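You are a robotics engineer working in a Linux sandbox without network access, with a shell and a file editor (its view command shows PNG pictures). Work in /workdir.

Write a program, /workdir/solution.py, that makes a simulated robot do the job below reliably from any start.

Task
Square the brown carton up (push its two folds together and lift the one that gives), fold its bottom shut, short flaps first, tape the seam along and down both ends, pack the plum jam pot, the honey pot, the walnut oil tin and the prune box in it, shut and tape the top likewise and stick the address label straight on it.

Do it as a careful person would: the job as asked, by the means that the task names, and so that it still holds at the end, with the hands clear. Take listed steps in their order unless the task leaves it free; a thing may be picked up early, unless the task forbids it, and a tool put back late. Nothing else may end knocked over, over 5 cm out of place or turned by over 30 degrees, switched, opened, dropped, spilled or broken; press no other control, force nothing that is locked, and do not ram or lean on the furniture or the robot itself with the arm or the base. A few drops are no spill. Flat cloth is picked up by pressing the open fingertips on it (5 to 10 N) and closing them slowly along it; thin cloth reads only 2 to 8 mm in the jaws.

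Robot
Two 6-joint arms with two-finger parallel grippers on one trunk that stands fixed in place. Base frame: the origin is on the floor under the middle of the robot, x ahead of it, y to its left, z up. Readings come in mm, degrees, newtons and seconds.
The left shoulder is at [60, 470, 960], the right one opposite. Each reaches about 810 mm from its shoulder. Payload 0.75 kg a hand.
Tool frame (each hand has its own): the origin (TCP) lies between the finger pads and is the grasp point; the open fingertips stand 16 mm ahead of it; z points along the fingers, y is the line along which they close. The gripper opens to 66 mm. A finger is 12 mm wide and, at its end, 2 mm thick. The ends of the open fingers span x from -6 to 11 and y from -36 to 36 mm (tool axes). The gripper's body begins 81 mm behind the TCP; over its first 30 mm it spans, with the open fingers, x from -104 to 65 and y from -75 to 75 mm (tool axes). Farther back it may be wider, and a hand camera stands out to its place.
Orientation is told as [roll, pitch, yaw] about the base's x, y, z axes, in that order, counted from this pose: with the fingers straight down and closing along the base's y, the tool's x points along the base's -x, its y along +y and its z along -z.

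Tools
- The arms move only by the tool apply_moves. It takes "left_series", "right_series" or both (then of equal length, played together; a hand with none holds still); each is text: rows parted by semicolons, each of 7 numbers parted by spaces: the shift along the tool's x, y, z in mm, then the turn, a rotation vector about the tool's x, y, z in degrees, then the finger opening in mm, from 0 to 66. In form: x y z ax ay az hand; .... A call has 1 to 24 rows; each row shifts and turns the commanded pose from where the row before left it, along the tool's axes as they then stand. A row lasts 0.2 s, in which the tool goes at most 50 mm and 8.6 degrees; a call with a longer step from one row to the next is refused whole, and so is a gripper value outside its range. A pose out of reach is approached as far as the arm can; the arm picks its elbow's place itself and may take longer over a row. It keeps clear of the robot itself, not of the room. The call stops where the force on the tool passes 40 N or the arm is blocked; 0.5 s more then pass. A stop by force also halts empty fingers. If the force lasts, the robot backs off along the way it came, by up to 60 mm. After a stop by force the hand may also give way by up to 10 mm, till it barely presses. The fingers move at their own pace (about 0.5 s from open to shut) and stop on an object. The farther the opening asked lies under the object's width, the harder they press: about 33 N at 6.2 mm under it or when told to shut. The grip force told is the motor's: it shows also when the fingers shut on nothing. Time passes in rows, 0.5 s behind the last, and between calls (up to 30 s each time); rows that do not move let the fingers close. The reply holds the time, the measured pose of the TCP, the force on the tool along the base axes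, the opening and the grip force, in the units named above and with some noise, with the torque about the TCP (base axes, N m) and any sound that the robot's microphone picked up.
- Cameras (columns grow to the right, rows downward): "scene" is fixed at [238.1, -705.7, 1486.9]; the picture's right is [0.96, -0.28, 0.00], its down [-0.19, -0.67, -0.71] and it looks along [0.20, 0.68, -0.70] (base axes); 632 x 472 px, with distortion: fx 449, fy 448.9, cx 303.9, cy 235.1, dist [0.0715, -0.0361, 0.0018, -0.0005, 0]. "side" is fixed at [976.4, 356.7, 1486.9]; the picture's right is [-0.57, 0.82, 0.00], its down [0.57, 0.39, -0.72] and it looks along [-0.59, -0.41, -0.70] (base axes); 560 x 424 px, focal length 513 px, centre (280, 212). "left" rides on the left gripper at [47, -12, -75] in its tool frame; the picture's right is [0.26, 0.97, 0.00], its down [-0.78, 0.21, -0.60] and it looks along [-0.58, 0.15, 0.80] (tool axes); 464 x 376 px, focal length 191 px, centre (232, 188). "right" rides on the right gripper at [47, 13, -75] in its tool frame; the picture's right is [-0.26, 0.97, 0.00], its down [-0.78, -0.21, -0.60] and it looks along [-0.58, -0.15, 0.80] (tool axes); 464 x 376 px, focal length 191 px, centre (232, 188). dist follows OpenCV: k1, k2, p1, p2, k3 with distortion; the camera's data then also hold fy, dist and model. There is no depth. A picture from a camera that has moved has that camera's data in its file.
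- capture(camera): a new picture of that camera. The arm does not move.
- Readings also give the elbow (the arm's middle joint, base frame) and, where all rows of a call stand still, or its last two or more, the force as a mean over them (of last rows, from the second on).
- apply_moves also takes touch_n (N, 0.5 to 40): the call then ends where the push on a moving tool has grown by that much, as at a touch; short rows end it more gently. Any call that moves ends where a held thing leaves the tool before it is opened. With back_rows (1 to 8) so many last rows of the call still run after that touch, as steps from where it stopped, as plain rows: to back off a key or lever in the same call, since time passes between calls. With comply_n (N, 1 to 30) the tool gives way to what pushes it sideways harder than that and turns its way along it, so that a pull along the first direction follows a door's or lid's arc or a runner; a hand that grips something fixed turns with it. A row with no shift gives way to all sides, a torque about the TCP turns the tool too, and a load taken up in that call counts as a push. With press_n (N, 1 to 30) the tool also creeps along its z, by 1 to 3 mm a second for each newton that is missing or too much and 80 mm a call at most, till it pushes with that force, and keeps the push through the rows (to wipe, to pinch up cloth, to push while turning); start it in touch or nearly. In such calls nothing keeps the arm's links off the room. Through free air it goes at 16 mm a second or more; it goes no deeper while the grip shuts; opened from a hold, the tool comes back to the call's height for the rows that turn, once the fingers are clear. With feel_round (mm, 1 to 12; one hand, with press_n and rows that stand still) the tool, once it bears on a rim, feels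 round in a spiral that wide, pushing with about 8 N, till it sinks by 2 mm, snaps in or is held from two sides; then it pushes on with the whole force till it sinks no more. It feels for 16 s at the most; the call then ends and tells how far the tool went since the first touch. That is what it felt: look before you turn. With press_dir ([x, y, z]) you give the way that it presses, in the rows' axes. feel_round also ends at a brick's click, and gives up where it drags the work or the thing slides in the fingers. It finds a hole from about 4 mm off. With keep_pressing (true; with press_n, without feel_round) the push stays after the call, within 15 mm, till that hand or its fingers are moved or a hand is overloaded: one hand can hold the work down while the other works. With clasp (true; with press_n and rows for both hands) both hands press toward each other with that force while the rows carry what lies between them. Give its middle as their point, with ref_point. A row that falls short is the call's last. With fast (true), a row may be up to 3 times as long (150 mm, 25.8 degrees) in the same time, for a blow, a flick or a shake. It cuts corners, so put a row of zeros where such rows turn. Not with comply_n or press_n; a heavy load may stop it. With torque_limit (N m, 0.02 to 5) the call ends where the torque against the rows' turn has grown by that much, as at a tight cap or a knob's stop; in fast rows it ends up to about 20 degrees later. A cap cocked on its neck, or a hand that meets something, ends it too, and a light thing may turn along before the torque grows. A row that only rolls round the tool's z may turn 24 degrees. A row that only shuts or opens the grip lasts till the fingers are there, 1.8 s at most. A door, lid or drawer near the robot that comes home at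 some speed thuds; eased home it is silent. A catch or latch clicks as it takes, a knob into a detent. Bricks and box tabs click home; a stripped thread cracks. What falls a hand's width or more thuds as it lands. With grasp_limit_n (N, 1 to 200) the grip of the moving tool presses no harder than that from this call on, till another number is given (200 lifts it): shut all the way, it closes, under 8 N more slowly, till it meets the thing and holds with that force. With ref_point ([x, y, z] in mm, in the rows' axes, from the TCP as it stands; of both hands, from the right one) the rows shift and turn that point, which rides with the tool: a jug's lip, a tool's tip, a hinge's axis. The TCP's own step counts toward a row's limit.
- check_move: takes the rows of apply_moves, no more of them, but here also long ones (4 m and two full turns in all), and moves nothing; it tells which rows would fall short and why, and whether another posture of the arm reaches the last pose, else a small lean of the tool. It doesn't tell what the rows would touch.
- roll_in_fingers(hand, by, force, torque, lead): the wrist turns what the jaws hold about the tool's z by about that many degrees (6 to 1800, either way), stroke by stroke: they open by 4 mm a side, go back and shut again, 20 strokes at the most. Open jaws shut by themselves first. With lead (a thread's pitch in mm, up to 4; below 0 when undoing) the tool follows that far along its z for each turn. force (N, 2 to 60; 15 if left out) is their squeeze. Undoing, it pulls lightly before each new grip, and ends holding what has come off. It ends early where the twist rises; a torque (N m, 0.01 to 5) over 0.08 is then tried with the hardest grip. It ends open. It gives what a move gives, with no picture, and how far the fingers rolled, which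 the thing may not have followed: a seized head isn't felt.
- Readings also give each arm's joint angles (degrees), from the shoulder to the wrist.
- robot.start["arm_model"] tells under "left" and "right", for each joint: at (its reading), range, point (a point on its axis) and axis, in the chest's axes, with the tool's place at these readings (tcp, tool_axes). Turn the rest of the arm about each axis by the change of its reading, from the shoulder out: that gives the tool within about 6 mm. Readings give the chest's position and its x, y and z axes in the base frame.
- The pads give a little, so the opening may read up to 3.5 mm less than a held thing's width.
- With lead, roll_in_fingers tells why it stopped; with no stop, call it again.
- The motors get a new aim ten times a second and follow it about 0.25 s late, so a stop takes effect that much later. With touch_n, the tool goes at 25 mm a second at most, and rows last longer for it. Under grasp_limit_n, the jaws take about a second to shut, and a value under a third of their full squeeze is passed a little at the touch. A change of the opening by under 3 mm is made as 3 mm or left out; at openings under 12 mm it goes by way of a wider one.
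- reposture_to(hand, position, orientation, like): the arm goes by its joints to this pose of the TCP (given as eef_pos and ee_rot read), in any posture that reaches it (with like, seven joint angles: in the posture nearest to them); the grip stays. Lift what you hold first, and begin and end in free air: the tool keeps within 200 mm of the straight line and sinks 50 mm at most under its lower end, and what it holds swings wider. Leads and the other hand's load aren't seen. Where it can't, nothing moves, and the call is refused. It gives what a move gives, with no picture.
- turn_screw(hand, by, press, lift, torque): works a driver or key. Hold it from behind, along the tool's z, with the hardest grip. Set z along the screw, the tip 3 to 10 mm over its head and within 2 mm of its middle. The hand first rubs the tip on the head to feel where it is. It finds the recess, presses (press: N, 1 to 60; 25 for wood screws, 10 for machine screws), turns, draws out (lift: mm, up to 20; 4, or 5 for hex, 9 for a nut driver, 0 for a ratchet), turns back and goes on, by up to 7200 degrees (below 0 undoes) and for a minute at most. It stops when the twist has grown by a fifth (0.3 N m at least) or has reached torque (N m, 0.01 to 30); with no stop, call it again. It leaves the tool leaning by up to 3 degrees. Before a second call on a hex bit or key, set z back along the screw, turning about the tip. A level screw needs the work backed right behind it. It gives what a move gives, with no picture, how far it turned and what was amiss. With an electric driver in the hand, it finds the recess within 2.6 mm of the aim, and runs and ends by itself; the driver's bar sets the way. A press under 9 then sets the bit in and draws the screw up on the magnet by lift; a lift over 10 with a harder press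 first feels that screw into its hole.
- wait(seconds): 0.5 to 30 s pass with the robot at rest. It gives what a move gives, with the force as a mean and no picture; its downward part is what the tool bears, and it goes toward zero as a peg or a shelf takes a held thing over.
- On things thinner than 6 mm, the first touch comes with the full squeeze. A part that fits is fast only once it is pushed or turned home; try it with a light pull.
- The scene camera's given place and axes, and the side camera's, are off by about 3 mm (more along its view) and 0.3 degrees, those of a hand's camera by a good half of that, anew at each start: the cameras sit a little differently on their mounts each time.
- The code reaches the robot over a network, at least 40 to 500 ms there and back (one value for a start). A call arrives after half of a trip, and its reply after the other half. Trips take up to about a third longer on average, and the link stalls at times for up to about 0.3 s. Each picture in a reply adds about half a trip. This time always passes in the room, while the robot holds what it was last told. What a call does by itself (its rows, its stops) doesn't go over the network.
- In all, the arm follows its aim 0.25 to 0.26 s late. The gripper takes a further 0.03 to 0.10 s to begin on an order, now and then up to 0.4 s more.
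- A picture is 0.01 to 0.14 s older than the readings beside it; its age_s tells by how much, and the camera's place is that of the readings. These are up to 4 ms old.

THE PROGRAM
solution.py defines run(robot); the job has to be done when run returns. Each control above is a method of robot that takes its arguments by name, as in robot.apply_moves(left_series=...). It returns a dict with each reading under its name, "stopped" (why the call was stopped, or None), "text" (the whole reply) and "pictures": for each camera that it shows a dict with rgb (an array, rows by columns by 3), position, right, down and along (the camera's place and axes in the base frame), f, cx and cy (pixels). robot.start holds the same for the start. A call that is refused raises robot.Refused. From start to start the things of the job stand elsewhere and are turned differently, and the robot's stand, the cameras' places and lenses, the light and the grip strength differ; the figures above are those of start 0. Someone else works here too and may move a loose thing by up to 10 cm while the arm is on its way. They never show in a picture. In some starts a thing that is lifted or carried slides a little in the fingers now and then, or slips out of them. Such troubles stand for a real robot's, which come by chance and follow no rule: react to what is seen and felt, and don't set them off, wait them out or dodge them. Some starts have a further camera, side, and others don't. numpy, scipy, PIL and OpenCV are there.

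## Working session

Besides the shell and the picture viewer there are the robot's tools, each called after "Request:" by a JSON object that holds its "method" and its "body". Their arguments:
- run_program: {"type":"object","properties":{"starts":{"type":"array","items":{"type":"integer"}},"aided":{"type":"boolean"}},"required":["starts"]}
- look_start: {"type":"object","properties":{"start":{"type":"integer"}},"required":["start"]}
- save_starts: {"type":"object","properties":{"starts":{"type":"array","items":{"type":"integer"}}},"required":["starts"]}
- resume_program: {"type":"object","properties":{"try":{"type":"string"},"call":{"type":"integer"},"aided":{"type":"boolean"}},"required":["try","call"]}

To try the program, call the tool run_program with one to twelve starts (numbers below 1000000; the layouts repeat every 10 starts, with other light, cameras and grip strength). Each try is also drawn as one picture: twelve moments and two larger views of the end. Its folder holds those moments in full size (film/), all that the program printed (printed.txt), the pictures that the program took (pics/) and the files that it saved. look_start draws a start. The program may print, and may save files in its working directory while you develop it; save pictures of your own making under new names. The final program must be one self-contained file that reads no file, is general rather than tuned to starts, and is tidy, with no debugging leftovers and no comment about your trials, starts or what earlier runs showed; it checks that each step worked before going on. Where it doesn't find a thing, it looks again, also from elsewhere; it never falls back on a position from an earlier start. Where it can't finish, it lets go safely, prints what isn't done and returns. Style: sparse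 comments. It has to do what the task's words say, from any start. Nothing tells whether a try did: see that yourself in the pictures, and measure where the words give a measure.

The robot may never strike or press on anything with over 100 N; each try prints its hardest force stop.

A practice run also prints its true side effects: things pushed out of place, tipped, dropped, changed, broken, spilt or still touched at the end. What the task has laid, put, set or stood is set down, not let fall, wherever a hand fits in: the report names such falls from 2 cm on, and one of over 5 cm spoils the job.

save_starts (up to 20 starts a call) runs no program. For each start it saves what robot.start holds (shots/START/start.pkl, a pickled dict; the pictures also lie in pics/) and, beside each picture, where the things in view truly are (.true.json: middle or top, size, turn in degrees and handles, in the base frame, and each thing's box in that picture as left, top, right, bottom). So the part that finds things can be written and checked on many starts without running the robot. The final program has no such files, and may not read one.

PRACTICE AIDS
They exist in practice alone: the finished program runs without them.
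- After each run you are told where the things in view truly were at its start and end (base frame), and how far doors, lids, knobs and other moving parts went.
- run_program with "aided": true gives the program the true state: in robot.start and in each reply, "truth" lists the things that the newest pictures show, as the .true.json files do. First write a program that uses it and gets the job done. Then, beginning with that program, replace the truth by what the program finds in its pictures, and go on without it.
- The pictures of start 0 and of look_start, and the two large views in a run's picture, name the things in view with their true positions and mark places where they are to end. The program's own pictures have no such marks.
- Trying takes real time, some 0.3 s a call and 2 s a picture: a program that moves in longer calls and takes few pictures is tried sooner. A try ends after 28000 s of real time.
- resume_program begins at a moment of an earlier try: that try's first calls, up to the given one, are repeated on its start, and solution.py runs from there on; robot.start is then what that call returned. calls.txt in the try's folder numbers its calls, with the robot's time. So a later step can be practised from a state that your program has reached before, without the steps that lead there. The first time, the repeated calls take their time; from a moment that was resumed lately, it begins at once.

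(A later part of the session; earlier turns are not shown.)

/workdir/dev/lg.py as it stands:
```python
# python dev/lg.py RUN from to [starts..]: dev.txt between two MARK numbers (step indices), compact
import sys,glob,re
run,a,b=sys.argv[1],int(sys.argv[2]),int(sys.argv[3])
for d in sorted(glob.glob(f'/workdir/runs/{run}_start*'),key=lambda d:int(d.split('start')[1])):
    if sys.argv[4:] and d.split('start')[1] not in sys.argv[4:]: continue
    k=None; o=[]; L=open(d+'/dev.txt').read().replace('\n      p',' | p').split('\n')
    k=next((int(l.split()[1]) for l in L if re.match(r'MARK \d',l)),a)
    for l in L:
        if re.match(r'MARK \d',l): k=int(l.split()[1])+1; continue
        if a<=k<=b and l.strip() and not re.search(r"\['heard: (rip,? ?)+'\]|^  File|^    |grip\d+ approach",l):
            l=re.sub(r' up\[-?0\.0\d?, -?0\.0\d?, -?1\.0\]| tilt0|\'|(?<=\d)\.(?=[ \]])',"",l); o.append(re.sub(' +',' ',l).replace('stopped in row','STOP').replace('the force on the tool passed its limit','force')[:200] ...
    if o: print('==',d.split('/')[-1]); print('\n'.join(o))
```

```bash
cd /workdir; cat src/h_shut.py src/j_turn.py src/k_pack.py
```

```text
class Shutting:
    """Folding the flaps of the carton's upper end. Places are given along the seam, toward the left arm, and up."""

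    @property
    def top(self):
        return Pose(self.carton.pose.p + HEIGHT / 2 * Z, rot_z(self.carton.pose.yaw))

    @property
    def end(self):
        return TOP if self.carton.pose.R[2, 2] > 0 else BOTTOM

    @property
    def short_flaps(self):
        return {self.left: 'left', self.right: 'right'}

    @property
    def long_flaps(self):
        return dict(zip(self.arms, LONG[::-self.end]))

    def fold_of(self, side):
        return self.carton.folds[side, self.end]

    def expect(self, fold, *sides, **others):
        """Looks whether these flaps have come to about this angle. Other flaps are taken to be at the angles given."""
        seen = self.look(self.carton.but(folds={(side, self.end): angle for side, angle in (dict.fromkeys(sides, fold) | others).items()}))
        self.review(*[(side, self.end) for side in sides])
        return seen and all(abs(self.fold_of(side) - fold) < (12 if fold == 90 else 22) for side in sides)

    def beside(self, side, R, inward, up, along=0.0, finger=0.0):
        """Tool pose with the inner fingertip at this place from the middle of a crease."""
        hinge = self.carton.hinge(side, self.end)
        point = TIP + Y * np.sign(hinge.R[:, 1] @ R[:, 1]) * finger
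        return Pose.placing(point, hinge @ vec(along, inward, up), R)

    def folding(self, side, R, angle, radius, along=0.0, grip=OPEN, sense=1, share=1.0):
        """Waypoint at which a fingertip holds a flap at this angle, from outside (sense 1) or from inside."""
        normal = sense * vec(0, cosd(angle), -sind(angle))
        _, inward, up = radius * vec(0, sind(angle), cosd(angle)) - (4 if grip else 7) * normal
        torque = (5.8 if side in SHORT else 9.0) * (12 + 0.33 * abs(angle))
        push = self.carton.hinge(side, self.end).R @ normal * share * torque / radius
        return self.beside(side, R, inward, up, along, grip / 2), grip, push

    def over_flap(self, side, tilt, lean=0.0, roll=1):
        return self.carton.hinge(side, self.end).R @ rot_y(lean) @ rot_x(tilt) @ axes(-Z, x=roll * X)

    def over_short_flap(self, arm):
        return self.over_flap('left', 13, 16) if arm is self.left else self.over_flap('right', 14)

    def over_long_flap(self, arm):
        return self.over_flap(self.long_flaps[arm], *((18, 0) if arm is self.left else (8, -28)), roll=-1)

    def spread(self, sides, turn, angle=-75):
        """Bends two opposite flaps outward, both at once so that the carton stays where it is."""
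        near = lambda arm, inward, up: self.beside(sides[arm], turn(arm), inward, up, finger=OPEN / 2)
        bent = lambda arm, k, share=1.0: self.folding(sides[arm], turn(arm), k, 55, sense=-1, share=share)
        self.come_to(lambda: {arm: (OPEN, [near(arm, 33, 110), near(arm, 30, 55), bent(arm, angle)[0]]) for arm in self.arms})
        self.follow({arm: [near(arm, 33, 105), near(arm, 30, 62)] for arm in self.arms}, speed=15)
        self.lead({arm: [near(arm, 25, 55), near(arm, 12, 55)] for arm in self.arms})
        self.lead({arm: [bent(arm, k) for k in np.linspace(0, angle, 7)] for arm in self.arms}, limit=25)
        self.follow({arm: [bent(arm, angle + 25, 0), near(arm, -15, 110)] for arm in self.arms}, speed=12)
        return self.expect(angle / 2, *sides.values())

    def spread_flaps(self):
        """Makes room for the hand that packs."""
        self.centre()
        persist(lambda: self.spread(self.short_flaps, self.over_short_flap), 'the short flaps do not stay open')
        persist(lambda: self.spread(self.long_flaps, self.over_long_flap), 'the long flaps do not stay open')

    def fold_short_flaps(self, angle=113):
        sides, turn = self.short_flaps, self.over_short_flap
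        near = lambda arm, inward, up: self.beside(sides[arm], turn(arm), inward, up, finger=OPEN / 2)
        bent = lambda arm, k, share=1.0: self.folding(sides[arm], turn(arm), k, 52, share=share)
        out = FLAP * sind(min(0, *map(self.fold_of, SHORT))) - 26
        self.come_to(lambda: {arm: (OPEN, [near(arm, out, 95), near(arm, out, 50), bent(arm, angle)[0]]) for arm in self.arms})
        self.lead({arm: [near(arm, out, 85), near(arm, out, 58)] + [near(arm, k, 51) for k in np.arange(out + 8, -15, 19)]
                   for arm in self.arms})
        self.lead({arm: [bent(arm, k) for k in (-3, 15, 35, 60, 85, 100, angle)] for arm in self.arms}, limit=20)
        self.follow({arm: [bent(arm, 90, 0.3), bent(arm, 60, 0), near(arm, 35, 100)] for arm in self.arms}, speed=10)
        return self.expect(61, *SHORT)

    def closing(self, arm, angle, share=1.0):
        """Waypoint of a shut hand that folds its long flap."""
        turn, along = (slanted(-70, -32), 40) if arm is self.left else (slanted(55, -30), -20)
        radius = np.interp(angle, (-30, 20, 48, 88), (54, 60, 60, 50))
        return self.folding(self.long_flaps[arm], self.top.R @ turn, angle, radius, along, 0, share=share)

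    def come_behind(self, arm, *onward):
        """Brings a shut hand to the outside of its long flap, in a posture that suits the poses ahead."""
        side, touch = self.long_flaps[arm], self.closing(arm, 0)[0]
        near = lambda out, up: touch + self.carton.hinge(side, self.end).R @ vec(0, FLAP * sind(min(0, self.fold_of(side))) - out, up)
        self.approach(arm, 0, [near(31, 4), near(7, -9), touch, self.closing(arm, 88)[0], *onward])
        self.lead({arm: near(19, -6)})
        self.settle({arm: near(7, -9)}, tolerance=3, tries=3)

    def arc(self, arm, angles):
        return [self.closing(arm, angle) for angle in angles if angle > min(-1, self.fold_of(self.long_flaps[arm]))]

    def anchoring(self, along, up):
        """Pose in which the right hand's pads, which alone grip card, bear on its half of the top."""
        return self.top @ at_tip(vec(along, -30, up), axes(heading(55, -45), x=heading(145)))

    def holding(self, across, up, grip, push):
        """Waypoint of the right hand over the far end of the seam."""
        return self.top @ at_tip(vec(66, across, up), slanted(40, -36)), grip, -push * Z

    def fold_first_flap(self):
        """The left hand lies across both short flaps till the right hand's long flap covers them, then it steadies the carton."""
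        left, right, side = self.left, self.right, self.long_flaps[self.right]
        bar = lambda up, push, slope=38: (self.top @ at_tip(vec(-58, 48, up), axes(heading(180, -slope), x=-Y)), 0, -push * Z)
        self.come_behind(right, self.anchoring(-20, 4), self.holding(0, 7, OPEN, 0)[0])
        self.approach(left, 0, [bar(95, 0)[0], bar(-9, 0)[0], bar(-9, 0, 64)[0]])
        self.look()
        self.lead({left: [bar(66, 0), bar(46, 0), bar(26, 2), bar(8, 4), bar(-5, 7), bar(-9, 9)]})
        self.lead({right: self.arc(right, (-30, -15, 0))}, limit=25, free=Z)
        self.lead({right: self.arc(right, (12, 24, 36, 48))}, limit=25)
        caught = self.expect(48, side, left=90, right=90)
        if caught:
            pin, arc = bar(-9, 0, 64)[0], self.arc(right, (60, 75, 88)) + [self.closing(right, 90, 1.5)]
            self.lead({left: (pin, 0, -6 * Z)}, free=Z)
            self.lead({left: [(pin, 0, -6 * Z - push * (1, 1, 0)) for _, _, push in arc], right: arc}, limit=25, free=Z)
        self.move(left, [(left.aim + 30 * Z, 0, 0 * Z), bar(95, 0, 55)], speed=12)
        return caught and self.expect(90, side)

    def fold_second_flap(self):
        left, right = self.left, self.right
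        anchor = self.anchoring(-20, 4)
        self.move(right, (anchor, 0, -9 * Z))
        self.come_behind(left)
        arc = self.arc(left, (-30, -15, 0, 12, 24, 36, 48, 60, 75, 88)) + [self.closing(left, 90, 1.5)]
        self.lead({right: [(anchor, 0, -9 * Z - push * (1, 1, 0)) for _, _, push in arc], left: arc}, limit=25, free=Z)
        if self.expect(90, self.long_flaps[left]):
            return True
        self.back_off(left)
        return False

    def hold_seam(self):
        """The right hand takes both long flaps over."""
        left, right = self.left, self.right
        self.move(right, self.closing(right, 88, 0.6))
        self.lead({right: [self.holding(-28, 13, 0, 3), self.holding(-26, 14, OPEN, 3), self.holding(-10, 14, OPEN, 3),
                           self.holding(0, 13, OPEN, 3), self.holding(0, 7, OPEN, 12)]})
        self.press({right: -20 * Z}, rest=1)
        self.move(left, [(left.aim + 30 * Z, 0, 0 * Z), left.aim.ahead(-60) + 50 * Z], speed=15)
        return self.expect(90, *LONG)

    def fold_long_flaps(self):
        if self.fold_first_flap() and (self.fold_second_flap() or self.fold_second_flap()) and self.hold_seam():
            return True
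        for arm in self.arms:
            self.back_off(arm)
        sprung = {(side, self.end): min(self.fold_of(side), 60 if side in SHORT else 48) for side in LONG + SHORT}
        self.look_again(self.carton.but(folds=sprung))
        self.review(*sprung)
        self.centre()
        return False

    def shut(self):
        self.centre()
        persist(self.fold_short_flaps, 'the short flaps do not fold')
        persist(self.fold_long_flaps, 'the long flaps do not fold')
TURNING_PLACES = [Pose((x, y, TABLE), rot_z(turn)) for turn in (66, 64) for x in (415, 424, 433) for y in (-25, -18, -32, -39, -46)]
ROLLING_AXIS = Pose((420, -25, 925), rot_z(85))
CLASP_HEIGHT = 20.0
CLASP_TILT = 36.0  # steep enough for the hands to clear the goods and the robot's platform


class Turning:
    """Moving the carton between both hands' fingertips. Tilted fingers may slip, so in the air they are level."""

    @property
    def footing(self):
        return Pose((*self.carton.pose.p[:2], TABLE), self.top.R)

    def clasping(self, place, roll, tilt, out=0.0, force=12.0):
        """Waypoints of both hands on the end walls of the carton, rolled by this much from bottom up."""
        frame = place @ Pose(R=rot_x(180 - roll))
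        height = CLASP_HEIGHT - 10 * np.sign(tilt) * (1 - cosd(tilt))  # the hand pivots on the finger that touches
        waypoints = {}
        for arm, sign in zip(self.arms, (1, -1)):
            tip = frame @ vec(sign * (113.5 + 10 * sind(abs(tilt)) + out), 0, height)
            pose = at_tip(tip, frame.R @ axes(vec(-sign * cosd(tilt), 0, sind(tilt)), y=-Z))
            waypoints[arm] = arm.within_reach(pose, 572, Z, tip), 16, -sign * force * frame.R[:, 0]
        return waypoints

    def upright(self, end, place, up, tilt, *rest):
        """Such waypoints for the carton on, or this far over, a place on the table."""
        middle = place + (HEIGHT / 2 + (2 if end == TOP else FLAP) + up) * Z
        return self.clasping(middle, 90 + 90 * end, -end * tilt, *rest)

    def together(self, steps):
        return {arm: [step[arm] for step in steps] for arm in self.arms}

    def bear(self, steps, speed=14.0, **options):
        """Moves the clasping hands in one go, aimed ahead by their present lag."""
        lags = {arm: arm.lag for arm in self.arms}
        self.follow({arm: [(pose + lags[arm], *rest) for pose, *rest in route] for arm, route in self.together(steps).items()},
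                    speed=speed, **options)
        for arm in self.arms:
            arm.lag = lags[arm]
        return norm(self.left.pose @ TIP - self.right.pose @ TIP) > 210

    def turning_place(self):
        """Where the nearly level hands keep clear of the goods and the label's feeder."""
        others = [box for name, boxes in self.things.items() if name != 'carton' for box in boxes]
        hands = lambda place: [pose @ hand_points(16) for end in (BOTTOM, TOP) for pose, *_ in self.upright(end, place, -3, 12).values()]
        easy = lambda place: any(self.left.margin(q) > 3 for q in self.left.solutions(self.upright(TOP, place, -3, 14)[self.left][0]))
        return max(TURNING_PLACES, key=lambda place: (easy(place), min(14, distance(np.vstack(hands(place)), others).min())))

    def turning(self, place):
        """Waypoints that drag the carton to this place, that roll it over, and that lower it."""
        return ([self.upright(BOTTOM, place, 1, tilt) for tilt in (CLASP_TILT, 10)],
                [self.clasping(ROLLING_AXIS - ROLLING_AXIS.R @ rot_x(180 - roll) @ (CLASP_HEIGHT * Z), roll, 0) for roll in range(0, 181, 15)],
                [self.upright(TOP, place, *each) for each in ((60, 6), (25, 13), (8, 14))])

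    def come_to_ends(self):
        """Brings the hands to both ends of the carton, in postures that suit the way ahead."""
        way = sum(self.turning(self.turning_place()), []) if self.end == BOTTOM else [self.upright(TOP, STATIONS[TOP], 0, CLASP_TILT)]
        first = lambda: self.upright(self.end, self.footing, 38, CLASP_TILT, 40)
        self.come_to(lambda: {arm: (16, [step[arm][0] for step in (first(), *way)]) for arm in (self.right, self.left)})

    def clasp(self):
        self.come_to_ends()
        here = lambda up, *rest: self.upright(self.end, self.footing, up, CLASP_TILT, *rest)
        self.lead(self.together([here(10, 16, 0)]), speed=15)
        self.settle({arm: pose for arm, (pose, *_) in here(0, 8).items()}, tolerance=2.5)
        self.lead(self.together([here(0, 0, 2), here(0)]))
        return here(-3 * self.end)

    def unclasp(self, place, tilt):
        self.bear([self.upright(self.end, place, -3, tilt, 0, 0), self.upright(self.end, place, 0, tilt, 18, 0)], speed=6)
        self.bear([self.upright(self.end, place, 55, max(tilt, 30), 55, 0)])

    def moved_to(self, place):
        return self.carton.but(place @ self.footing.inv @ self.carton.pose)

    def is_at(self, place, distance, angle):
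        return (np.array(place.gap(self.footing)) < (distance, angle)).all()

    def slide(self, place):
        """Draws the carton along by the right hand's long flap if that stands out, or else between both hands."""
        side = self.long_flaps[self.right]
        if self.fold_of(side) < -20:
            grasp = lambda carton: carton.grasp(side, self.end, -62, 44, -1, -28)
            self.take_flap(self.right, grasp)
            self.lead({self.right: [grasp(self.moved_to(each)) for each in dense([self.footing, place], 25)[1:] + [place]]})
            self.let_go(self.right)
        else:
            self.bear([self.clasp(), self.upright(self.end, place, -3 * self.end, CLASP_TILT)])
            self.unclasp(place, CLASP_TILT)

    def centre(self, place=None):
        """Brings the carton to a place, as a rule its station, unless it is there."""
        place = place or STATIONS[self.end]
        for _ in range(2):
            if not self.is_at(place, 16, 7):
                self.slide(place)
                if not self.look(self.moved_to(place)):
                    self.look_again(self.carton)

    def roll_over(self):
        """One go at turning the carton from bottom up to top up. Returns whether the hands have kept it."""
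        place = self.turning_place()
        drag, rolling, lowering = self.turning(place)
        turned = self.carton.but(place @ Pose((HEIGHT / 2 + 2) * Z), folds={(side, TOP): 0.0 for side in LONG + SHORT})
        held = self.bear([self.clasp(), *drag])
        self.look(self.moved_to(place))
        if not (held and self.is_at(place, 15, 8)):
            self.unclasp(place, 10)
            self.look_again(self.carton)
            return False
        if not (self.bear(rolling[:1]) and self.bear(rolling[1:]) and self.bear(lowering)):
            for arm in self.arms:
                self.back_off(arm)
            self.look_again(self.carton, turned)
            return False
        self.bear([self.upright(TOP, place, -3, 14)], speed=6, rest=1)
        self.assume(turned)
        self.bear([self.upright(TOP, each, -3, CLASP_TILT) for each in (place, STATIONS[TOP])])
        self.unclasp(STATIONS[TOP], CLASP_TILT)
        if not self.look(self.moved_to(STATIONS[TOP])):
            self.look_again(self.carton)
        return True

    def turn_over(self):
        persist(lambda: self.roll_over() or self.end == TOP, 'the carton slips out of the hands')
# Where each thing goes, along and across the seam, and the turns and leans with which the hand fits in there.
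SLOTS = {'plum jam pot': (6, -41, [(85, 18)]), 'honey pot': (6, 41, [(90, -13)]),
         'walnut oil tin': (70, 0, [(180, 14), (0, -13)]), 'prune box': (-63, 0, [(0, 14), (180, -11)])}
ASIDE = Pose((422, -57, TABLE), rot_z(52))


class Packing:
    def raised(self, pose, up):
        """The pose this much higher, leaning toward the left shoulder if the arm would be stretched."""
        pose += up * Z
        return self.left.within_reach(pose, 565 if up > 80 else 575, unit(np.cross(Z, self.left.shoulder - pose.p)), pose.p)

    def over_slot(self, name, hold, up, footing=None):
        return self.raised((footing or self.footing) @ Pose((*SLOTS[name][:2], FLOOR)) @ hold, up)

    def packing_route(self, name, pick, hold):
        return [pick + 70 * Z, pick, self.raised(pick, 190)] + [self.over_slot(name, hold, up, STATIONS[TOP]) for up in (175, 120, 0)]

    def picks(self, name, place):
        """Poses that take the thing with room for the hand and the least tilt, each with its pose in the slot."""
        left, thing, holds, tilts = self.left, self.kinds[name], {}, {}
        left.grip = min(OPEN, thing.width + (12 if self.carton.contains(place) else 22))
        self.things.pop(name, None)
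        for tilt, (turn, lean) in itertools.product((0, 8, -8, 15, -15), SLOTS[name][2]):
            hold = Pose(thing.grip_height * Z, axes(vec(-sind(lean), 0, -cosd(lean)), x=X))
            for angle in STATIONS[TOP].yaw + turn + np.arange(-120, 121, 20) if isinstance(thing, Pot) else place.yaw + vec(0, 180):
                pick, stowed = Pose(place.p, rot_z(angle)) @ hold.turned(tilt * X, hold.p), Pose(R=rot_z(turn)) @ hold
                if left.can_follow(self.packing_route(name, pick, stowed)):
                    holds[pick], tilts[pick] = stowed, abs(tilt)
        picks = self.roomy(left, holds, 16, 120)
        return {pick: holds[pick] for pick in picks if tilts[pick] == tilts[picks[0]]}

    def cramped(self, name, place):
        """Whether the thing lies in or by the carton and leaves the hand no room."""
        near = distance(place.p + 100 * Z, self.things['carton']) < 120
        return near and self.room(self.left, next(iter(self.picks(name, place))), 120) < 3

    def make_way(self, place):
        self.centre(place)
        self.travel(self.right, at_tip(vec(440, -190, 1010), slanted(100, -45)))

    def reach_for(self, name):
        """Brings the hand over the thing. Returns the pose that takes it and the pose in its slot."""
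        holds = {}

        def routes(place):
            behind = (place.p - self.footing.p) @ (ASIDE.p - self.footing.p) < 0
            if behind and not self.carton.contains(place) and self.cramped(name, place):
                self.make_way(ASIDE)
            holds.clear()
            holds.update(self.picks(name, place))
            return [self.packing_route(name, *each) for each in holds.items()]

        pick = self.close_in(self.left, name, routes)[1]
        return pick, holds[min(holds, key=lambda each: each.gap(pick)[1])]

    def holds_good(self):
        return len(self.left.load) and self.left.width > 15

    def lift(self, name, pick):
        left, thing = self.left, self.kinds[name]
        self.lead({left: [pick + up * Z for up in (65, 45)]})
        self.settle({left: pick + 30 * Z}, tolerance=2, tries=3)
        self.lead({left: [pick + up * Z for up in (12, 0)]})
        if left.pose.p[2] < pick.p[2] + 10 and self.set_grip(left, 0) and abs(left.width - thing.width) < 7:
            (frame, half), = thing.bulk
            left.load = pick.inv @ self.places[name] @ frame @ block(*zip(-half, half), step=30)
        for route in (pick + 25 * Z, [pick + 70 * Z, self.raised(pick, 190)]):
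            if self.holds_good():
                self.move(left, route, speed=25)

    def lower_in(self, name, hold):
        """Returns whether the thing has come down on the carton's floor."""
        left, over = self.left, lambda up: self.over_slot(name, hold, up)
        if self.holds_good():
            self.move(left, over(175), speed=25)
            self.look()
        for heights, speed in (((120,), 25), ((90, 76, 74), 15), ((45, 20), 10)):
            if self.holds_good():
                self.lead({left: [over(up) for up in heights]}, speed=speed)
        if self.holds_good() and left.pose.p[2] < over(40).p[2]:
            self.settle({left: over(1)}, tolerance=3, tries=3)
        if self.holds_good() and left.pose.p[2] > over(22).p[2]:
            self.move(left, [left.aim + 40 * Z, over(120), over(175)], speed=15)
            return False
        return self.holds_good()

    def release(self):
        left = self.left
        self.set_grip(left, min(OPEN, left.width + 10))
        left.unload()

    def stow(self, name, place):
        self.things.pop(name, None)
        self.contents += [(self.carton.pose.inv @ place @ frame, half) for frame, half in self.kinds[name].bulk]
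        self.look()

    def pack(self, name, home):
        """One go at packing a thing. If it does not go in, it is put down at `home`."""
        left, place = self.left, self.places[name]
        if self.carton.contains(place) and self.cramped(name, place):
            self.stow(name, place)
            return True
        pick, hold = self.reach_for(name)
        self.lift(name, pick)
        with contextlib.suppress(Failure):
            if self.holds_good():
                self.make_way(STATIONS[TOP])
            if self.lower_in(name, hold) or self.lower_in(name, hold):
                self.release()
                self.move(left, [left.aim + 30 * Z] + [self.over_slot(name, hold, up) for up in (100, 150)], speed=15, rest=1)
                self.stow(name, self.footing @ Pose((*SLOTS[name][:2], FLOOR), rot_z(hold.yaw)))
                return True
        if self.holds_good():
            down = pick + (home.p - self.places[name].p)
            self.travel(left, [down + 120 * Z, down])
            self.lead({left: [down + up * Z for up in (60, 25, 8, 0)]})
        self.release()
        under = Pose(left.pose.p)
        self.move(left, left.aim + max(0, TABLE + 220 - left.aim.p[2]) * Z, speed=15)
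        self.note(name, under)
        self.find(name)
        return False

    def pack_all(self):
        self.spread_flaps()
        for name in GOODS:
            self.make_way(STATIONS[TOP])
            home = self.places[name]
            persist(lambda: self.pack(name, home), f'the {name} does not get into the carton', 4)
```

```bash
cd /workdir; python dev/lg.py 090 6 7 68 | grep -v BAD | cut -c1-220 | tail -70; ls runs/090_start68 | head -30
```

```text
== 090_start68
L642 fold_short_flaps:74 q0.49 n87 err[-0.5, 0.0, 0.2] yaw0.2 sh0.9 worst3 | p[391.9 29.3 792.3] az50.2 sh88 ft=-39 fb=90 bt=-38 bb=90 lt=-38 lb=90 rt=-36 rb=90
L659 fold_short_flaps:79 q0.53 n108 err[-0.1, -0.3, 0.1] yaw-0.1 sh0.1 worst3 | p[391.9 29.3 792.4] az50.1 sh88 ft=-39 fb=90 bt=-38 bb=90 lt=58 lb=90 rt=58 rb=90
MARK - fold_long_flaps 660
L674 fold_first_flap:112 q0.53 n98 err[-0.5, -0.2, 0.2] yaw0.2 sh0.9 worst4 | p[391.9 29.3 792.3] az50.1 sh88 ft=-39 fb=90 bt=-38 bb=90 lt=58 lb=90 rt=58 rb=90
L701 fold_first_flap:122 q0.61 n126 err[-0.3, -0.8, 0.2] yaw0.0 sh0.1 worst1 | p[392 29.1 792.3] az50.1 sh88 ft=90 fb=90 bt=-38 bb=90 lt=90 lb=90 rt=90 rb=90
L722 fold_second_flap:131 q0.51 n104 err[-0.1, -1.5, 0.2] yaw-0.3 sh-0.1 worst2 | p[391.3 29.1 792.3] az49.9 sh88 ft=90 fb=90 bt=90 bb=90 lt=90 lb=90 rt=90 rb=90
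L734 hold_seam:144 q0.53 n113 err[-0.5, -1.0, 0.3] yaw-0.0 sh0.5 worst2 | p[391.5 29.1 792.2] az50.0 sh88 ft=90 fb=90 bt=90 bb=90 lt=90 lb=90 rt=90 rb=90
MARK - take_gun 735
S740 find:130 tape gun [651.3 77 769 ] 96 err[0.8, -2.1, 0.0] yaw-0.0
S745 close_in:144 tape gun [650.3 78.8 769 ] 96 err[-0.2, -0.3, 0.0] yaw-0.4
 grip751 take_gun:59 l w22.7
MARK - run_tape 752
H757 tape_near_end:90 [183.1 33.1 -0 ] g-39.3 w21.6 roller[-148 2.9 -40.2] TRUE [185 36.2 1.6] [ -9.1 -38.9 4.1] roller[-148.1 11.2 -42.3]
 >> 764 None [heard: snap, rip]
 >> 765 None [heard: snap, rip]
H770 tape_near_end:95 [184 32.9 0.3] g-40.6 w22.3 roller[-110.4 -2.8 14.1] TRUE [184.9 36.1 0.1] [ 3.6 -41.4 2.7] roller[-118.9 -6.9 10.5]
H776 tape_near_end:98 [184.5 33 1.5] g-40.3 w21.6 roller[-72.2 2.6 15.7] TRUE [185.2 36.2 0.9] [ 0.1 -40.8 1.1] roller[-72.2 0.5 14.4]
H790 tape_far_end:105 [184.2 33.1 1.2] g-39.6 w21.6 roller[78.2 57.5 15.7] TRUE [185 36 -0.5] [ 0.2 -40.3 1.2] roller[76.9 53.4 14.6]
H805 tape_far_end:111 [185 32.5 0.7] g-39.9 w21.6 roller[ 68.8 8.5 -28.4] TRUE [183.3 34.3 0.3] [ -0.5 -40.3 -0.5] roller[ 72.2 7 -31 ]
 >> 806 None [heard: snap]
MARK - return_gun 807
H808 return_gun:122 [184.5 32.5 1.6] g-40.7 w21.6 roller[178.6 -2.5 57.5] TRUE [184.5 34.8 -0.3] [ -0.3 -40 0 ] roller[180.3 -1.9 55.6]
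S817 return_gun:130 tape gun [636.8 79.6 769 ] 93 err[0.7, -2.2, 0.0] yaw0.1
L827 come_to_ends:59 q0.16/0.64 n95 err[-1.5, -1.1, 0.3] yaw0.4 sh0.1 worst2 | p[358.5 -5.7 792.2] az39.3 sh88 ft=90 fb=90 bt=90 bb=90 lt=90 lb=90 rt=90 rb=90
L834 come_to_ends:59 q0.61 n73 err[-0.8, -0.7, 0.2] yaw-0.0 sh-0.1 worst1 | p[358.5 -5.4 792.3] az39.2 sh88 ft=90 fb=90 bt=90 bb=90 lt=90 lb=90 rt=90 rb=90
TAPED834 False [[0.52, 0.43], [0.45, 0.74], [0.71, 0.67], [0.01], [0.69]]
MARK - press_seam 835
MARK - slide 835
L841 come_to_ends:59 q0.57 n68 err[-1.1, -1.0, 0.2] yaw0.0 sh0.0 worst2 | p[358.5 -5.4 792.3] az39.2 sh88 ft=90 fb=90 bt=90 bb=90 lt=90 lb=90 rt=90 rb=90
 >> 842 None ["right hand out of reach, approached as far as the arm can: row 2 (row 2: the arm would meet the robots body; "]
 >> 843 None ["right hand out of reach, approached as far as the arm can: row 2 (row 2: the arm would meet the robots body; "]
 >> 844 None ["right hand out of reach, approached as far as the arm can: row 1 (row 1: the arm would meet the robots body; "]
 >> 845 None ["right hand out of reach, approached as far as the arm can: row 2 (row 2: the arm would meet the robots body; "]
 >> 846 None ["right hand out of reach, approached as far as the arm can: row 3 (row 3: the arm would meet the robots body; "]
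 >> 847 None ["right hand out of reach, approached as far as the arm can: row 4 (row 4: the arm would meet the robots body; "]
 >> 848 None ["right hand out of reach, approached as far as the arm can: row 4 (row 4: the arm would meet the robots body; "]
 >> 849 None ["right hand out of reach, approached as far as the arm can: row 5 (row 5: the arm would meet the robots body; "]
 bear849 slide:88 227
 bear850 unclasp:70 296
 bear851 unclasp:71 378
FAILED tape the top at 874: Failure(the carton is not to be seen) File "/workdir/src/j_turn.py", line 98, in centre
 >> 882 None [right hand out of reach, approached as far as the arm can: row 5 (row 5: joint 6 at its end (1 is at the shoul]
 >> 884 None [right hand out of reach, approached as far as the arm can: row 1 (row 1: joint 6 at its end (1 is at the shoul]
arms.pkl
calls.txt
dev.txt
film
film.png
log.pkl
look0075.pkl
look0088.pkl
look0108.pkl
look0122.pkl
look0130.pkl
look0141.pkl
look0172.pkl
look0181.pkl
look0189.pkl
look0195.pkl
look0213.pkl
look0235.pkl
look0244.pkl
look0259.pkl
look0275.pkl
look0292.pkl
look0302.pkl
look0323.pkl
look0335.pkl
look0388.pkl
look0430.pkl
look0437.pkl
look0446.pkl
look0458.pkl
```

```bash
cd /workdir; cat src/g_square.py src/l_label.py; cat dev/job.py
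```

```text
BACK, FRONT = ('back', BOTTOM), ('front', BOTTOM)
CREASE = Pose(-HEIGHT / 2 * Z, axes(Y, x=Z))
OPENING_PLACE = Pose((420, 25, TABLE + 2))
SQUEEZING_PLACE = Pose((420, -30, TABLE), rot_z(43))
STATIONS = {BOTTOM: Pose((378, 40, TABLE), rot_z(45)), TOP: Pose((397, 28, TABLE), rot_z(52))}


def at_tip(point, R):
    return Pose.placing(TIP, point, R)


def slanted(azimuth, elevation):
    return axes(heading(azimuth, elevation), x=-Z)


class Squaring:
    """Opens the flat carton and leaves it square at the station, bottom up."""

    @property
    def crease(self):
        """Frame of the lying carton's lowest bottom crease: x toward its top, y toward its left fold."""
        return self.carton.wall('front') @ CREASE

    def lying(self, crease, shear, fold):
        carton = self.carton.but(shear=shear, folds={BACK: fold})
        return carton.but(crease @ (carton.wall('front') @ CREASE).inv @ carton.pose)

    def standing(self, place, shear, back, front=0.0, gap=0.0):
        return Carton(place @ Pose(R=rot_x(180)), shear, {BACK: back, FRONT: front}).resting(gap)

    def holds_card(self, arm):
        return 1.2 < arm.width < 5.5

    def take_flap(self, arm, grasp, grip=36):
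        """Grips the flap that `grasp` tells for a carton."""
        for _ in range(3):
            self.come_to(lambda: {arm: (grip, [grasp(self.carton).ahead(-60), grasp(self.carton)])})
            self.lead({arm: [grasp(self.carton).ahead(-back) for back in (52, 40, 18)]}, speed=12)
            self.settle({arm: grasp(self.carton)}, tolerance=3, tries=2)
            self.set_grip(arm, 0)
            if self.holds_card(arm):
                return
            self.let_go(arm)
        raise Failure(f'the {arm.name} hand cannot grip the flap')

    def let_go(self, *arms):
        self.follow({arm: (arm.aim, 40, 0 * Z) for arm in arms}, rest=2)
        self.follow({arm: arm.aim.ahead(-60) for arm in arms}, speed=12)

    def hold_flat(self):
        """Presses a left fingertip on the carton, after sliding it to where there is room to open it."""
        left = self.left
        spot = lambda crease, up: at_tip(crease @ vec(62, -88, 9 + up), axes(heading(-60, -48), x=heading(210)))
        self.come_to(lambda: {left: (0, [spot(self.crease, 70), spot(self.crease, 0), spot(OPENING_PLACE, 0)])})
        start = self.crease
        self.lead({left: [spot(start, 40), spot(start, 12), (spot(start, 2), 0, -3 * Z), (spot(start, 0), 0, -6 * Z)]})
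        goal = Pose(OPENING_PLACE.p, start.R)
        if start.gap(goal)[0] > 15:
            self.lead({left: [spot(each, 0) for each in dense([start, goal], 15)[1:]]}, free=Z, limit=25)
            self.carton = self.lying(goal, self.carton.shear, 0)
        self.press({left: -10 * Z}, rest=1)
        self.look()

    def catch_flap(self, height):
        """Slides the right hand's lower finger under the upper bottom flap, lifts it and grips it."""
        left, right = self.left, self.right
        finger = lambda out, up: self.crease @ Pose.placing(TIP + 34 * Y, vec(-out, -127, up), rot_y(38) @ axes(X, x=-Y))
        under = lambda angle, radius: finger(radius * cosd(angle), 6 + radius * sind(angle))
        self.approach(right, OPEN, [finger(95, 70), finger(88, height), under(36, 42)])
        self.lead({right: [finger(92, 25), finger(90, 10)]}, speed=15)
        self.settle({right: finger(87, height)})
        self.move(right, right.aim + 20 * self.crease.R[:, 0], speed=4, rest=2)
        anchor = Pose((*left.pose.p[:2], left.aim.p[2]), left.aim.R), 0, self.crease.R @ vec(-2.5, 0, -10)
        arc = [under(*each) for each in ((4, 68), (10, 64), (20, 61), (30, 58), (38, 55), (40, 48), (40, 44))]
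        self.lead({left: [anchor] * len(arc), right: arc}, free=Z)
        self.move(right, [(right.aim @ Pose((0, 31 * k, 0)), OPEN * (1 - k)) for k in (0.25, 0.5, 0.75, 1)], speed=4, rest=3)
        return self.holds_card(right)

    def raise_flap(self):
        """Leaves the upper bottom flap standing up, as a handle."""
        left, right = self.left, self.right
        self.hold_flat()
        for height in (2, 0.5, 3.5, 2):
            if self.catch_flap(height):
                break
            self.let_go(right)
            self.look()
        else:
            raise Failure('no finger gets under the flap')
        self.move(left, [(left.aim + 25 * Z, 0, 0 * Z), left.aim + vec(-20, 120, 120)], speed=15)
        self.look(self.carton.but(folds={BACK: -38}))
        along, _, radius = self.carton.flap(*BACK).inv @ (right.pose @ TIP)
        bent = lambda fold, push: (self.lying(OPENING_PLACE, 2, fold).grasp(*BACK, along, radius, -1), 0, -push * Z)
        self.lead({right: [bent(*each) for each in ((-45, 0), (-60, 2), (-75, 4), (-90, 5), (-98, 5), (-75, 2), (-55, 0), (-48, 0))]})
        self.let_go(right)
        self.look(self.lying(OPENING_PLACE, 2, -46))
        self.review(BACK)
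        return self.carton.folds[BACK] < -25

    def by_back_flap(self, carton):
        return carton.grasp(*BACK, -62, 44, -1, -16)

    def by_front_flap(self, carton):
        return carton.grasp(*FRONT, -75, 44, 1, -18)

    def onto_front_flap(self, carton):
        return self.by_front_flap(carton.but(folds={FRONT: min(carton.folds[FRONT], -12)}))

    def open_sleeve(self):
        """The left hand pins the side on the table; the right lifts the free fold and pushes it toward the other."""
        left, right = self.left, self.right
        self.take_flap(right, self.by_back_flap)
        self.lead({right: [self.by_back_flap(self.lying(OPENING_PLACE, 2, -50))] * 2})
        self.look(self.lying(OPENING_PLACE, 2, -50))
        crease = self.crease
        pin = lambda out, left_by, up, slope: crease @ at_tip(vec(-out, left_by - 68, up), axes(heading(-8, -slope), x=-Y))
        self.approach(left, 0, [pin(100, 60, 110, 52), pin(85, 10, 45, 55), pin(50, 0, 2, 45)])
        self.lead({left: [pin(85, 10, 45, 55), pin(62, 0, 20, 47), pin(50, 0, 8, 45), pin(50, 0, 8, 45)]}, speed=12)
        self.move(left, (left.aim - 6 * Z, 0, -7 * Z), rest=1)  # a flatter or harder fingertip digs into the card
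        opened = lambda shear: self.by_back_flap(self.lying(crease, shear, -50))
        self.lead({right: [opened(shear) for shear in (6, 12, 20, 30, 40, 50, 62, 75, 88, 100, 112, 120, 120)]}, limit=25)
        self.move(right, [opened(shear) for shear in (105, 90, 78, 68)], speed=10, rest=1)
        self.move(left, [(pin(50, 0, 10, 45), 0, 0 * Z), pin(50, 0, 22, 45)], rest=1)
        self.lead({left: [pin(62, 0, 33, 47), pin(82, 0, 44, 55), pin(100, 5, 56, 60), pin(102, 80, 66, 60)]}, speed=12)
        self.look(self.lying(crease, 66, -50))
        self.travel(left, at_tip(vec(340, 260, 1020), slanted(-50, -60)))
        if not (self.holds_card(right) and self.look() and self.carton.shear > 45):
            self.let_go(right)
            self.look_again(*[self.lying(crease, shear, -46) for shear in (2, 20, 40, 66)])
            if self.carton.shear <= 45:
                return False
            self.take_flap(right, self.by_back_flap)
        return True

    def stand_up(self):
        """Lifts the sleeve by its flap and stands it on its top flaps."""
        right, place = self.right, SQUEEZING_PLACE
        start, way = self.carton, []
        for share in np.linspace(0, 1, 13):
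            tip, turn = 74 * share, (place.yaw - start.pose.yaw) * np.clip((share - 0.2) / 0.7, 0, 1)
            pose = Pose(start.pose.p + share * (place.p - start.pose.p), rot_z(turn) @ rot_y(tip) @ start.pose.R)
            way.append(start.but(pose, folds={BACK: -50 + 9 * (cosd(tip) - 1.4 * sind(tip))}).resting(18))
        self.move(right, [self.by_back_flap(carton) for carton in way], speed=15, rest=1)
        for fold in (-42, -32):
            self.settle({right: self.by_back_flap(self.standing(place, start.shear, fold))}, tolerance=3, tries=2)
        stood = self.standing(place, start.shear + 4, -32)
        if not self.look(stood):
            self.look_again(stood)

    def carry(self, cartons, push=0.0, **options):
        """Moves both hands, on the long bottom flaps, through these states of the carton."""
        effort = lambda carton: push * max(0, carton.shear - 70) / 70 * carton.pose.R @ heading(90 - carton.shear)
        self.lead({self.left: [(self.by_front_flap(carton), 0, -effort(carton)) for carton in cartons],
                   self.right: [(self.by_back_flap(carton), 0, effort(carton)) for carton in cartons]}, speed=10, **options)

    def squeeze(self, peak):
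        """Pushes the folds on past square, so that the creases spring back to it."""
        sheared = lambda shear: self.standing(SQUEEZING_PLACE, shear, -30, -22, 3)
        self.carry([sheared(shear) for shear in np.arange(peak, self.carton.shear, -10)[::-1]] + [sheared(peak)], 6)
        self.look(sheared(peak))
        self.carry([sheared(shear) for shear in (125, 110, 98, 90, 90)])

    def make_square(self, peak):
        for arm, grasp, grip in ((self.right, self.by_back_flap, 36), (self.left, self.onto_front_flap, 50)):
            if not self.holds_card(arm):
                self.take_flap(arm, grasp, grip)
        self.squeeze(peak)
        self.carry([self.standing(SQUEEZING_PLACE, 90, fold, fold, 1) for fold in (-45, -60, -75, -75, -55, -40)])
        self.carry([self.standing(place, 90, -38, -38, 4) for place in dense([SQUEEZING_PLACE, STATIONS[BOTTOM]], 30)[1:]]
                   + [self.standing(STATIONS[BOTTOM], 90, -38, -38)] * 2)
        self.let_go(*self.arms)
        square = self.standing(STATIONS[BOTTOM], 88, -38, -38)
        if not self.look(square):
            self.look_again(square, square.but(shear=70))
        return self.carton.shear > 83

    def square_up(self):
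        persist(self.raise_flap, 'the flap does not stay up', 2)
        persist(self.open_sleeve, 'the carton does not open')
        self.stand_up()
        require(any(self.make_square(peak) for peak in (142, 150)), 'the carton does not stay square')
PINCH = -43.0  # where along the label the fingertips hold it


def held_label(root, values):
    """The outline of a label that droops from the fingers, turned and shifted in them."""
    turn, bend, curl, along, across = values
    flat = THINGS['label'].edges
    flat = placed(Pose(R=rot_z(turn)) @ Pose((along - PINCH, across, 0)), flat[flat[:, 0, 0] > PINCH + 8])
    reach, side, _ = flat[:, 0].T
    edges = np.array([piece @ rot_y(bend + curl * x / 100).T for piece, x in zip(flat, reach)])
    chord = bend + curl * reach / 200
    edges[:, 0] = np.c_[reach * cosd(chord), side, -reach * sind(chord)]
    return placed(root, edges), []


class Labelling:
    @property
    def label_place(self):
        return self.top @ Pose((0, -32, 1))

    def pinching(self, label, along, up, slope):
        """Pose of the right hand at the near end of a label, fingers over and under it."""
        return label @ at_tip(vec(along, 0, up), axes(heading(0, -slope), y=Z))

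    def dabbing(self, along, up, across=0):
        return self.label_place @ at_tip(vec(along, across, up), slanted(-110, -45))

    def take_label(self):
        right = self.right
        right.grip = 24
        self.find('label')
        route = lambda label: [self.pinching(label, *each, 30) for each in ((-72, 60), (-68, 0), (PINCH, 0), (-50, 110))]
        self.close_in(right, 'label', lambda label: [route(label)], wrist=-1)
        label = self.note('label', self.places['label'])
        at = lambda along, up: self.pinching(label, along, up, 30)
        self.lead({right: [at(-72, 40), at(-70, 20), at(-68, 0)]})
        self.settle({right: at(-64, 0)})
        self.settle({right: at(PINCH, 0)}, tolerance=2)
        self.set_grip(right, 0)
        self.move(right, [at(-45, 10), at(-48, 25), at(-50, 50), at(-50, 110)], speed=8)

    def bring_label(self):
        """Holds the label over the carton. Returns how it lies in the fingers, or None if it is not there."""
        right = self.right
        right.load = block((-38, 38), (-40, 0), (16, 110))
        self.travel(right, [self.pinching(self.label_place, *each) for each in ((-40, 110, 10), (-40, 60, 10), (PINCH, 3, 26))], wrist=-1)
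        right.unload()
        self.come_to(lambda: {self.left: (30, [self.dabbing(60, 110, 90), self.dabbing(35, 0)])})
        root = right.pose @ Pose(TIP, axes(Y, x=Z))
        match = Match(self.pictures, lambda values: held_label(root, values), (5, 8, 12, 3, 2), 'white')
        turn, _, _, along, across = match.fit(itertools.product((0, -14, 14), (3,), (20, 45))).values
        return Pose(PINCH * X, rot_z(turn)) @ Pose((along - PINCH, across, 0)) if match.quality > 0.45 else None

    def lay_label(self, offset):
        """The label's far half is laid on the carton and pressed on before the fingers let go of its near end."""
        left, right, dab = self.left, self.right, self.dabbing
        at = lambda *place: self.pinching(self.label_place @ offset.inv, *place)
        self.lead({right: [at(*each) for each in ((-40, 70, 10), (-40, 50, 10), (-41, 35, 12), (-42, 20, 18), (-43, 8, 24), (-43, 5, 25))]}, rest=1)
        self.lead({left: [dab(45, 50, 20), dab(35, 20), (dab(35, 2), 30, -3 * Z)]})
        self.press({left: -8 * Z}, rest=1)
        self.move(right, (right.aim + 5 * Z, 14), rest=2)
        self.move(right, [at(-62, 12, 25), at(-80, 25, 25)], speed=5, rest=1)
        self.move(right, at(-130, 80, 25))
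        for along in (10, -15, -45, 50):
            self.move(left, [(left.aim + 20 * Z, 30, 0 * Z), dab(along, 18)])
            self.move(left, (dab(along, 0), 30, -8 * Z), rest=1)
        self.move(left, [(left.aim + 30 * Z, 30, 0 * Z), dab(0, 120, 40)])

    def check_label(self):
        for attempt in range(3):
            picture = self.peer(self.left, self.label_place.p, 220, attempt)
            self.look()
            match = THINGS['label'].refine([picture, *self.pictures], self.label_place + Z, (0, -15, 15), rise=2)
            if match.good:
                return require(match.pose.gap(self.label_place)[1] < 6, 'the label is stuck on askew')
        raise Failure('the label is not to be seen on the carton')

    def label(self):
        for attempt in range(3):
            self.take_label()
            offset = self.bring_label()
            if offset or not self.spot('label', self.views() + [self.peer(self.right, self.places['label'].p)]):
                break
        self.lay_label(offset or self.bring_label() or Pose())
        self.check_label()
# Watch: the real Job, logging (against the truth if aided) into dev.txt. DryJob: no pictures, for dev/dry.py
import traceback,contextlib
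def fc(c): return (c.pose.p,c.pose.R,c.shear,dict(c.folds),c.taped)
def uc(t): return Carton(Pose(t[0],t[1]),*t[2:])
def where(k=2):
    f=sys._getframe(k); o=[]
    while f and len(o)<2:
        if '/src/' in f.f_code.co_filename and f.f_code.co_name not in('look','expect','spot','come_to','look_again','<lambda>','<listcomp>'): o.append(f'{f.f_code.co_name}:{f.f_lineno}')
        f=f.f_back
    return o[0] if o else '?'
TRUE_NAME={'label':'address label','tape gun':'red tape gun'}
def true_place(T,name,guess):
    if name=='tape gun': return true_gun(T,guess)
    t=T[TRUE_NAME.get(name,name)]; return Pose(vec(*t['centre'])-((THINGS[name].bulk[0][1][2])*Z if name in GOODS else 0),rot_z(guess.yaw+wrap(t['yaw']+90-guess.yaw,180)))
def cerr(c,t):
    d=t.pose.inv@c.pose.p; tilt=norm(to_rotvec(c.pose.R@t.pose.R.T)[:2]); yaw=to_rotvec(c.pose.R@t.pose.R.T)[2]
    f={f"{s[0]}{'t' if e>0 else 'b'}":round(v-t.folds[s,e]) for (s,e),v in c.folds.items() if abs(v-t.folds[s,e])>4}
    worst=max(norm(c.points()-t.points()))
    return worst,f"err{(c.pose.p-t.pose.p).round(1).tolist()} yaw{yaw:.1f} tilt{tilt:.0f} sh{c.shear-t.shear:.1f} {f or ''} worst{worst:.0f}"
def read_truth(run):
    o={}; f=open(f'/workdir/runs/{run}/truth.pkl','rb')
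    while True:
        try: n,t=pickle.load(f); o[n]=t
        except EOFError: return o
class Watch(DevMixin,Job):
    hybrid=False; gauge=Pose(); _recent=(); _seen={}; _match=None; known={}; _fits=0; _qs=()
    def call(s,control,**k):
        r=super().call(control,**k)
        if r.get('truth'): pickle.dump((s.n,s.truth),open('truth.pkl','ab'))
        if control=='capture' and r.get('truth'):
            s._seen={**s._seen,**s.truth}
            for n,t in s.truth.items():
                o=s.known.get(n)
                if o and n in [*GOODS,'red tape gun','address label'] and norm(vec(*t['centre'])-o['centre'])>6 and s.left.grip>0 and s.right.grip>0: print('   MOVED',s.n,n,o['centre'],t['centre'],t['tilt'])
            s.known={**s.known,**s.truth}
        return r
    def view(s,camera,**k):
        v=super().view(camera,**k); s.keep(v); s._recent=[*s._recent[-30:],s.n]; return v
    def true(s,guess):
        if not any(n[:2] in('c','c ') for n in s._seen): return None
        t=true_carton(s._seen,guess.but(s.gauge.inv@guess.pose)); return t.but(s.gauge@t.pose)
    def accept(s,m,*a): s._match=m; s._qs=[*s._qs,m.quality]; return super().accept(m,*a)
    def watched(s,tag,g,f):
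        before=s.carton; s._seen={}; n0=s.n; s._qs=[]; t0=time.process_time(); err=None
        try: ok=f()
        except Failure as e: err=e; ok=False
        t=s.true(g); m=s._match; w,e=cerr(s.carton,t) if t else (0,'')
        print(f"{tag}{s.n} {where(3)} {'' if ok is not False else 'UNSEEN '}q{'/'.join(f'{q:.2f}' for q in s._qs)} n{m.support:.0f} {e} {'BAD' if w>9 else ''}\n      {desc(t or s.carton)}")
        pickle.dump(dict(views=[n for n in s._recent if n>n0][-4:],before=fc(before),guess=fc(g),fit=fc(s.carton),true=t and fc(t),where=where(3)),open(f'look{s.n:04d}.pkl','wb'))
        if err: raise err
        return ok
    def look(s,guess=None): return s.watched('L',guess or s.carton,lambda:Job.look(s,guess))
    def look_again(s,*g): return s.watched('AGAIN',g[0],lambda:Job.look_again(s,*g))
    def review(s,*flaps):
        b=s.carton; super().review(*flaps)
        for f in flaps:
            if b.folds[f]!=s.carton.folds[f]: print(f'REVISED{s.n} {where()} {f} {b.folds[f]:.0f}->{s.carton.folds[f]:.0f}')
    def perr(s,name):
        if TRUE_NAME.get(name,name) not in s.known: return ''
        P=s.places[name]; t=s.gauge@true_place(s.known,name,s.gauge.inv@P); return f"err{(P.p-t.p).round(1).tolist()} yaw{0 if 'pot' in name else wrap(P.yaw-t.yaw):.1f}"
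    def spot(s,name,views,*a,**k):
        p=super().spot(name,views,*a,**k); print(f'S{s.n} {where()} {name}',(f'{p.p} {p.yaw:.0f} '+s.perr(name)) if p else 'UNSEEN'); return p
    def find_good(s,name):
        p=super().find_good(name); t=s.known.get(name); print(f'FOUND{s.n} {name} lie{GOODS[name].index(s.kinds[name])} {p.p} {p.yaw:.0f}',t and (s.gauge@vec(*t['centre']),t['yaw'],t['tilt'])); return p
    def lift(s,name,pick):
        print(f'   lift{s.n} {name} room{s.room(s.left,pick,120):.0f} at{pick.p} yaw{pick.yaw:.0f}'); return super().lift(name,pick)
    def align(s,camera):
        m=super().align(camera); print('align',camera,m.values,f'q{m.quality:.2f} n{m.support:.0f}',camera in s.fixed); return m
    def survey(s):
        t0=time.process_time(); super().survey()
        pickle.dump([(a.offsets,a.base.p,a.base.R,a.mount.p,a.mount.R) for a in s.arms],open('arms.pkl','wb'))
        if s.known:
            ns=[n for n in s.places if n!='tape gun']; A=np.array([true_place(s.known,n,s.places[n]).p for n in ns]); B=np.array([s.places[n].p for n in ns])
            mk=lambda x:Pose(vec(*x[:2],0)).turned(x[2]*Z,vec(470,0,0)); x=least_squares(lambda x:(mk(x)@A-B)[:,:2].ravel(),np.zeros(3),loss='soft_l1').x; s.gauge=mk(x); print('gauge',x,f'cpu{time.process_time()-t0:.0f}')
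            s._seen=s.known; t=s.true(s.carton); print('   carton',cerr(s.carton,t)[1],desc(t))
        for n in s.places: print('  ',n,s.places[n].p,round(s.places[n].yaw),s.perr(n))
    def check_hold(s):
        L=s.left; s._seen={}
        try: return super().check_hold()
        finally:
            o=f"H{s.n} {where()} {s.hold.p} g{to_rotvec(s.hold.R@rot_z(180))[1]:.1f} w{L.width} roller{s.top.inv@(L.pose@s.hold.inv.p)}"
            if 'red tape gun' in s._seen:
                g=s.gauge@true_gun(s._seen,s.gauge.inv@L.pose@s.hold.inv); h=g.inv@L.pose; o+=f" TRUE {h.p} {to_rotvec(h.R@rot_z(180))} roller{s.top.inv@g.p}"
            print(o)
    def set_grip(s,arm,width,**k):
        r=super().set_grip(arm,width,**k)
        if width==0: print(f'   grip{s.n} {where()} {arm.name[0]} w{arm.width}')
        return r
    def is_taped(s):
        r=super().is_taped(); faces=[Pose((a,0,2)) for a in (-80,0,80)]+[Pose((113.5*g,0,-18),rot_y(90*g)) for g in (1,-1)]
        print(f'TAPED{s.n}',r,[[round(float(x),2) for x in tape_shown(s.pictures,s.top@f)] for f in faces]); return r
    def bear(s,*a,**k):
        r=super().bear(*a,**k); print(f'   bear{s.n} {where()} {norm(s.left.pose@TIP-s.right.pose@TIP):.0f}' + ('' if r else ' LOST')); return r
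    def bring_label(s):
        r=super().bring_label(); print(f'LABEL{s.n}',r and (r.p,round(r.yaw,1))); return r
def _logged(name,sub=False):
    def f(s,*a,**k):
        if sub: s.mark('- '+name)
        r=getattr(Job,name)(s,*a,**k)
        if r is not None and not r: print(f'FALSE{s.n} {name} {[x for x in a if isinstance(x,(str,int))]}')
        return r
    setattr(Watch,name,f)
for _n in 'catch_flap raise_flap spread fold_short_flaps fold_first_flap fold_second_flap hold_seam lower_in'.split(): _logged(_n)
for _n in 'open_sleeve make_square slide fold_long_flaps take_gun run_tape return_gun roll_over pack press_seam'.split(): _logged(_n,True)
class DryJob(DevMixin,Job):
    def survey(s):
        T={}; layout=int(sys.argv[1])%10; s.fixed={}; s.places={}; s.kinds=dict(THINGS); s.contents=[]; s.carton=flat_carton(450,20)
        for f in _g.glob(f'/workdir/shots/{layout}/pics/*.true.json')+_g.glob(f'/workdir/shots/1{layout}/pics/*.true.json'):
            for t in json.load(open(f))['things']: T[t['name']]=t
        set_cal(s.arms,pickle.load(open('/workdir/dev/cal3.pkl','rb')))
        for a,q in zip(s.arms,SURVEY[[0,2]]): s.swing(a,q); a.camera=cam_aim(a,0*Z,Z,Y).inv
        c=T['brown carton']; s.assume(lying(*c['centre'][:2],c['yaw']+90))
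        x,y,w={0:(724,195,5),5:(710,190,5),6:(703,182,0),7:(708,193,0),8:(708,175,-3),9:(690,187,4)}.get(layout,(692,186,0))
        s.note('tape gun',Pose.placing(vec(103,60.5,0),vec(x-5,y-12,769),rot_z(w)@np.column_stack([Y,X,-Z])))
        for n in [*GOODS,'label']: s.note(n,true_place(T,n,Pose()))
    def view(s,*a,**k): return None
    def mark(s,tag=''): pass
def dry_stubs(G):
    class M:
        def __init__(s,views,shape,spread,*a,**k): s.values=s.doubt=np.zeros(len(spread)); s.quality=1; s.score=9; s.support=99
        def fit(s,starts=None): return s
    G['Match']=M; G['tape_shown']=lambda *a:[1]; G['Thing'].tint=lambda *a:1; G['identify']=lambda lies,*a:G['DROP'](lies)
def main(robot,first=0,last=99,resume=None,hybrid=False,steps=None,cls=None):
    dry=type(robot).__name__=='Fake'; cls=(cls if cls and issubclass(cls,DryJob) else DryJob) if dry else cls or Watch; t0=time.time(); out='all done'
    if dry: dry_stubs(globals())
    with contextlib.redirect_stdout(sys.stdout if dry else open('dev.txt','w',buffering=1)):
        b=cls.resume(robot,*resume) if resume and not dry else cls(robot)
        for k,(name,step) in enumerate(steps(b) if steps and not dry else b.steps()):
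            if not (first<=k<=last or dry): continue
            try: step()
            except Exception as e:
                if dry: raise
                out=f'FAILED {name} at {b.n}: {e!r}'; print(out,''.join(traceback.format_tb(e.__traceback__)[-6:]))
                try: b.views(*b.arms)
                except Exception: pass
                break
            b.mark(f'{k} {name} real{time.time()-t0:.0f} cpu{time.process_time():.0f}')
        b.clear_hands()
    print(out); return b
```

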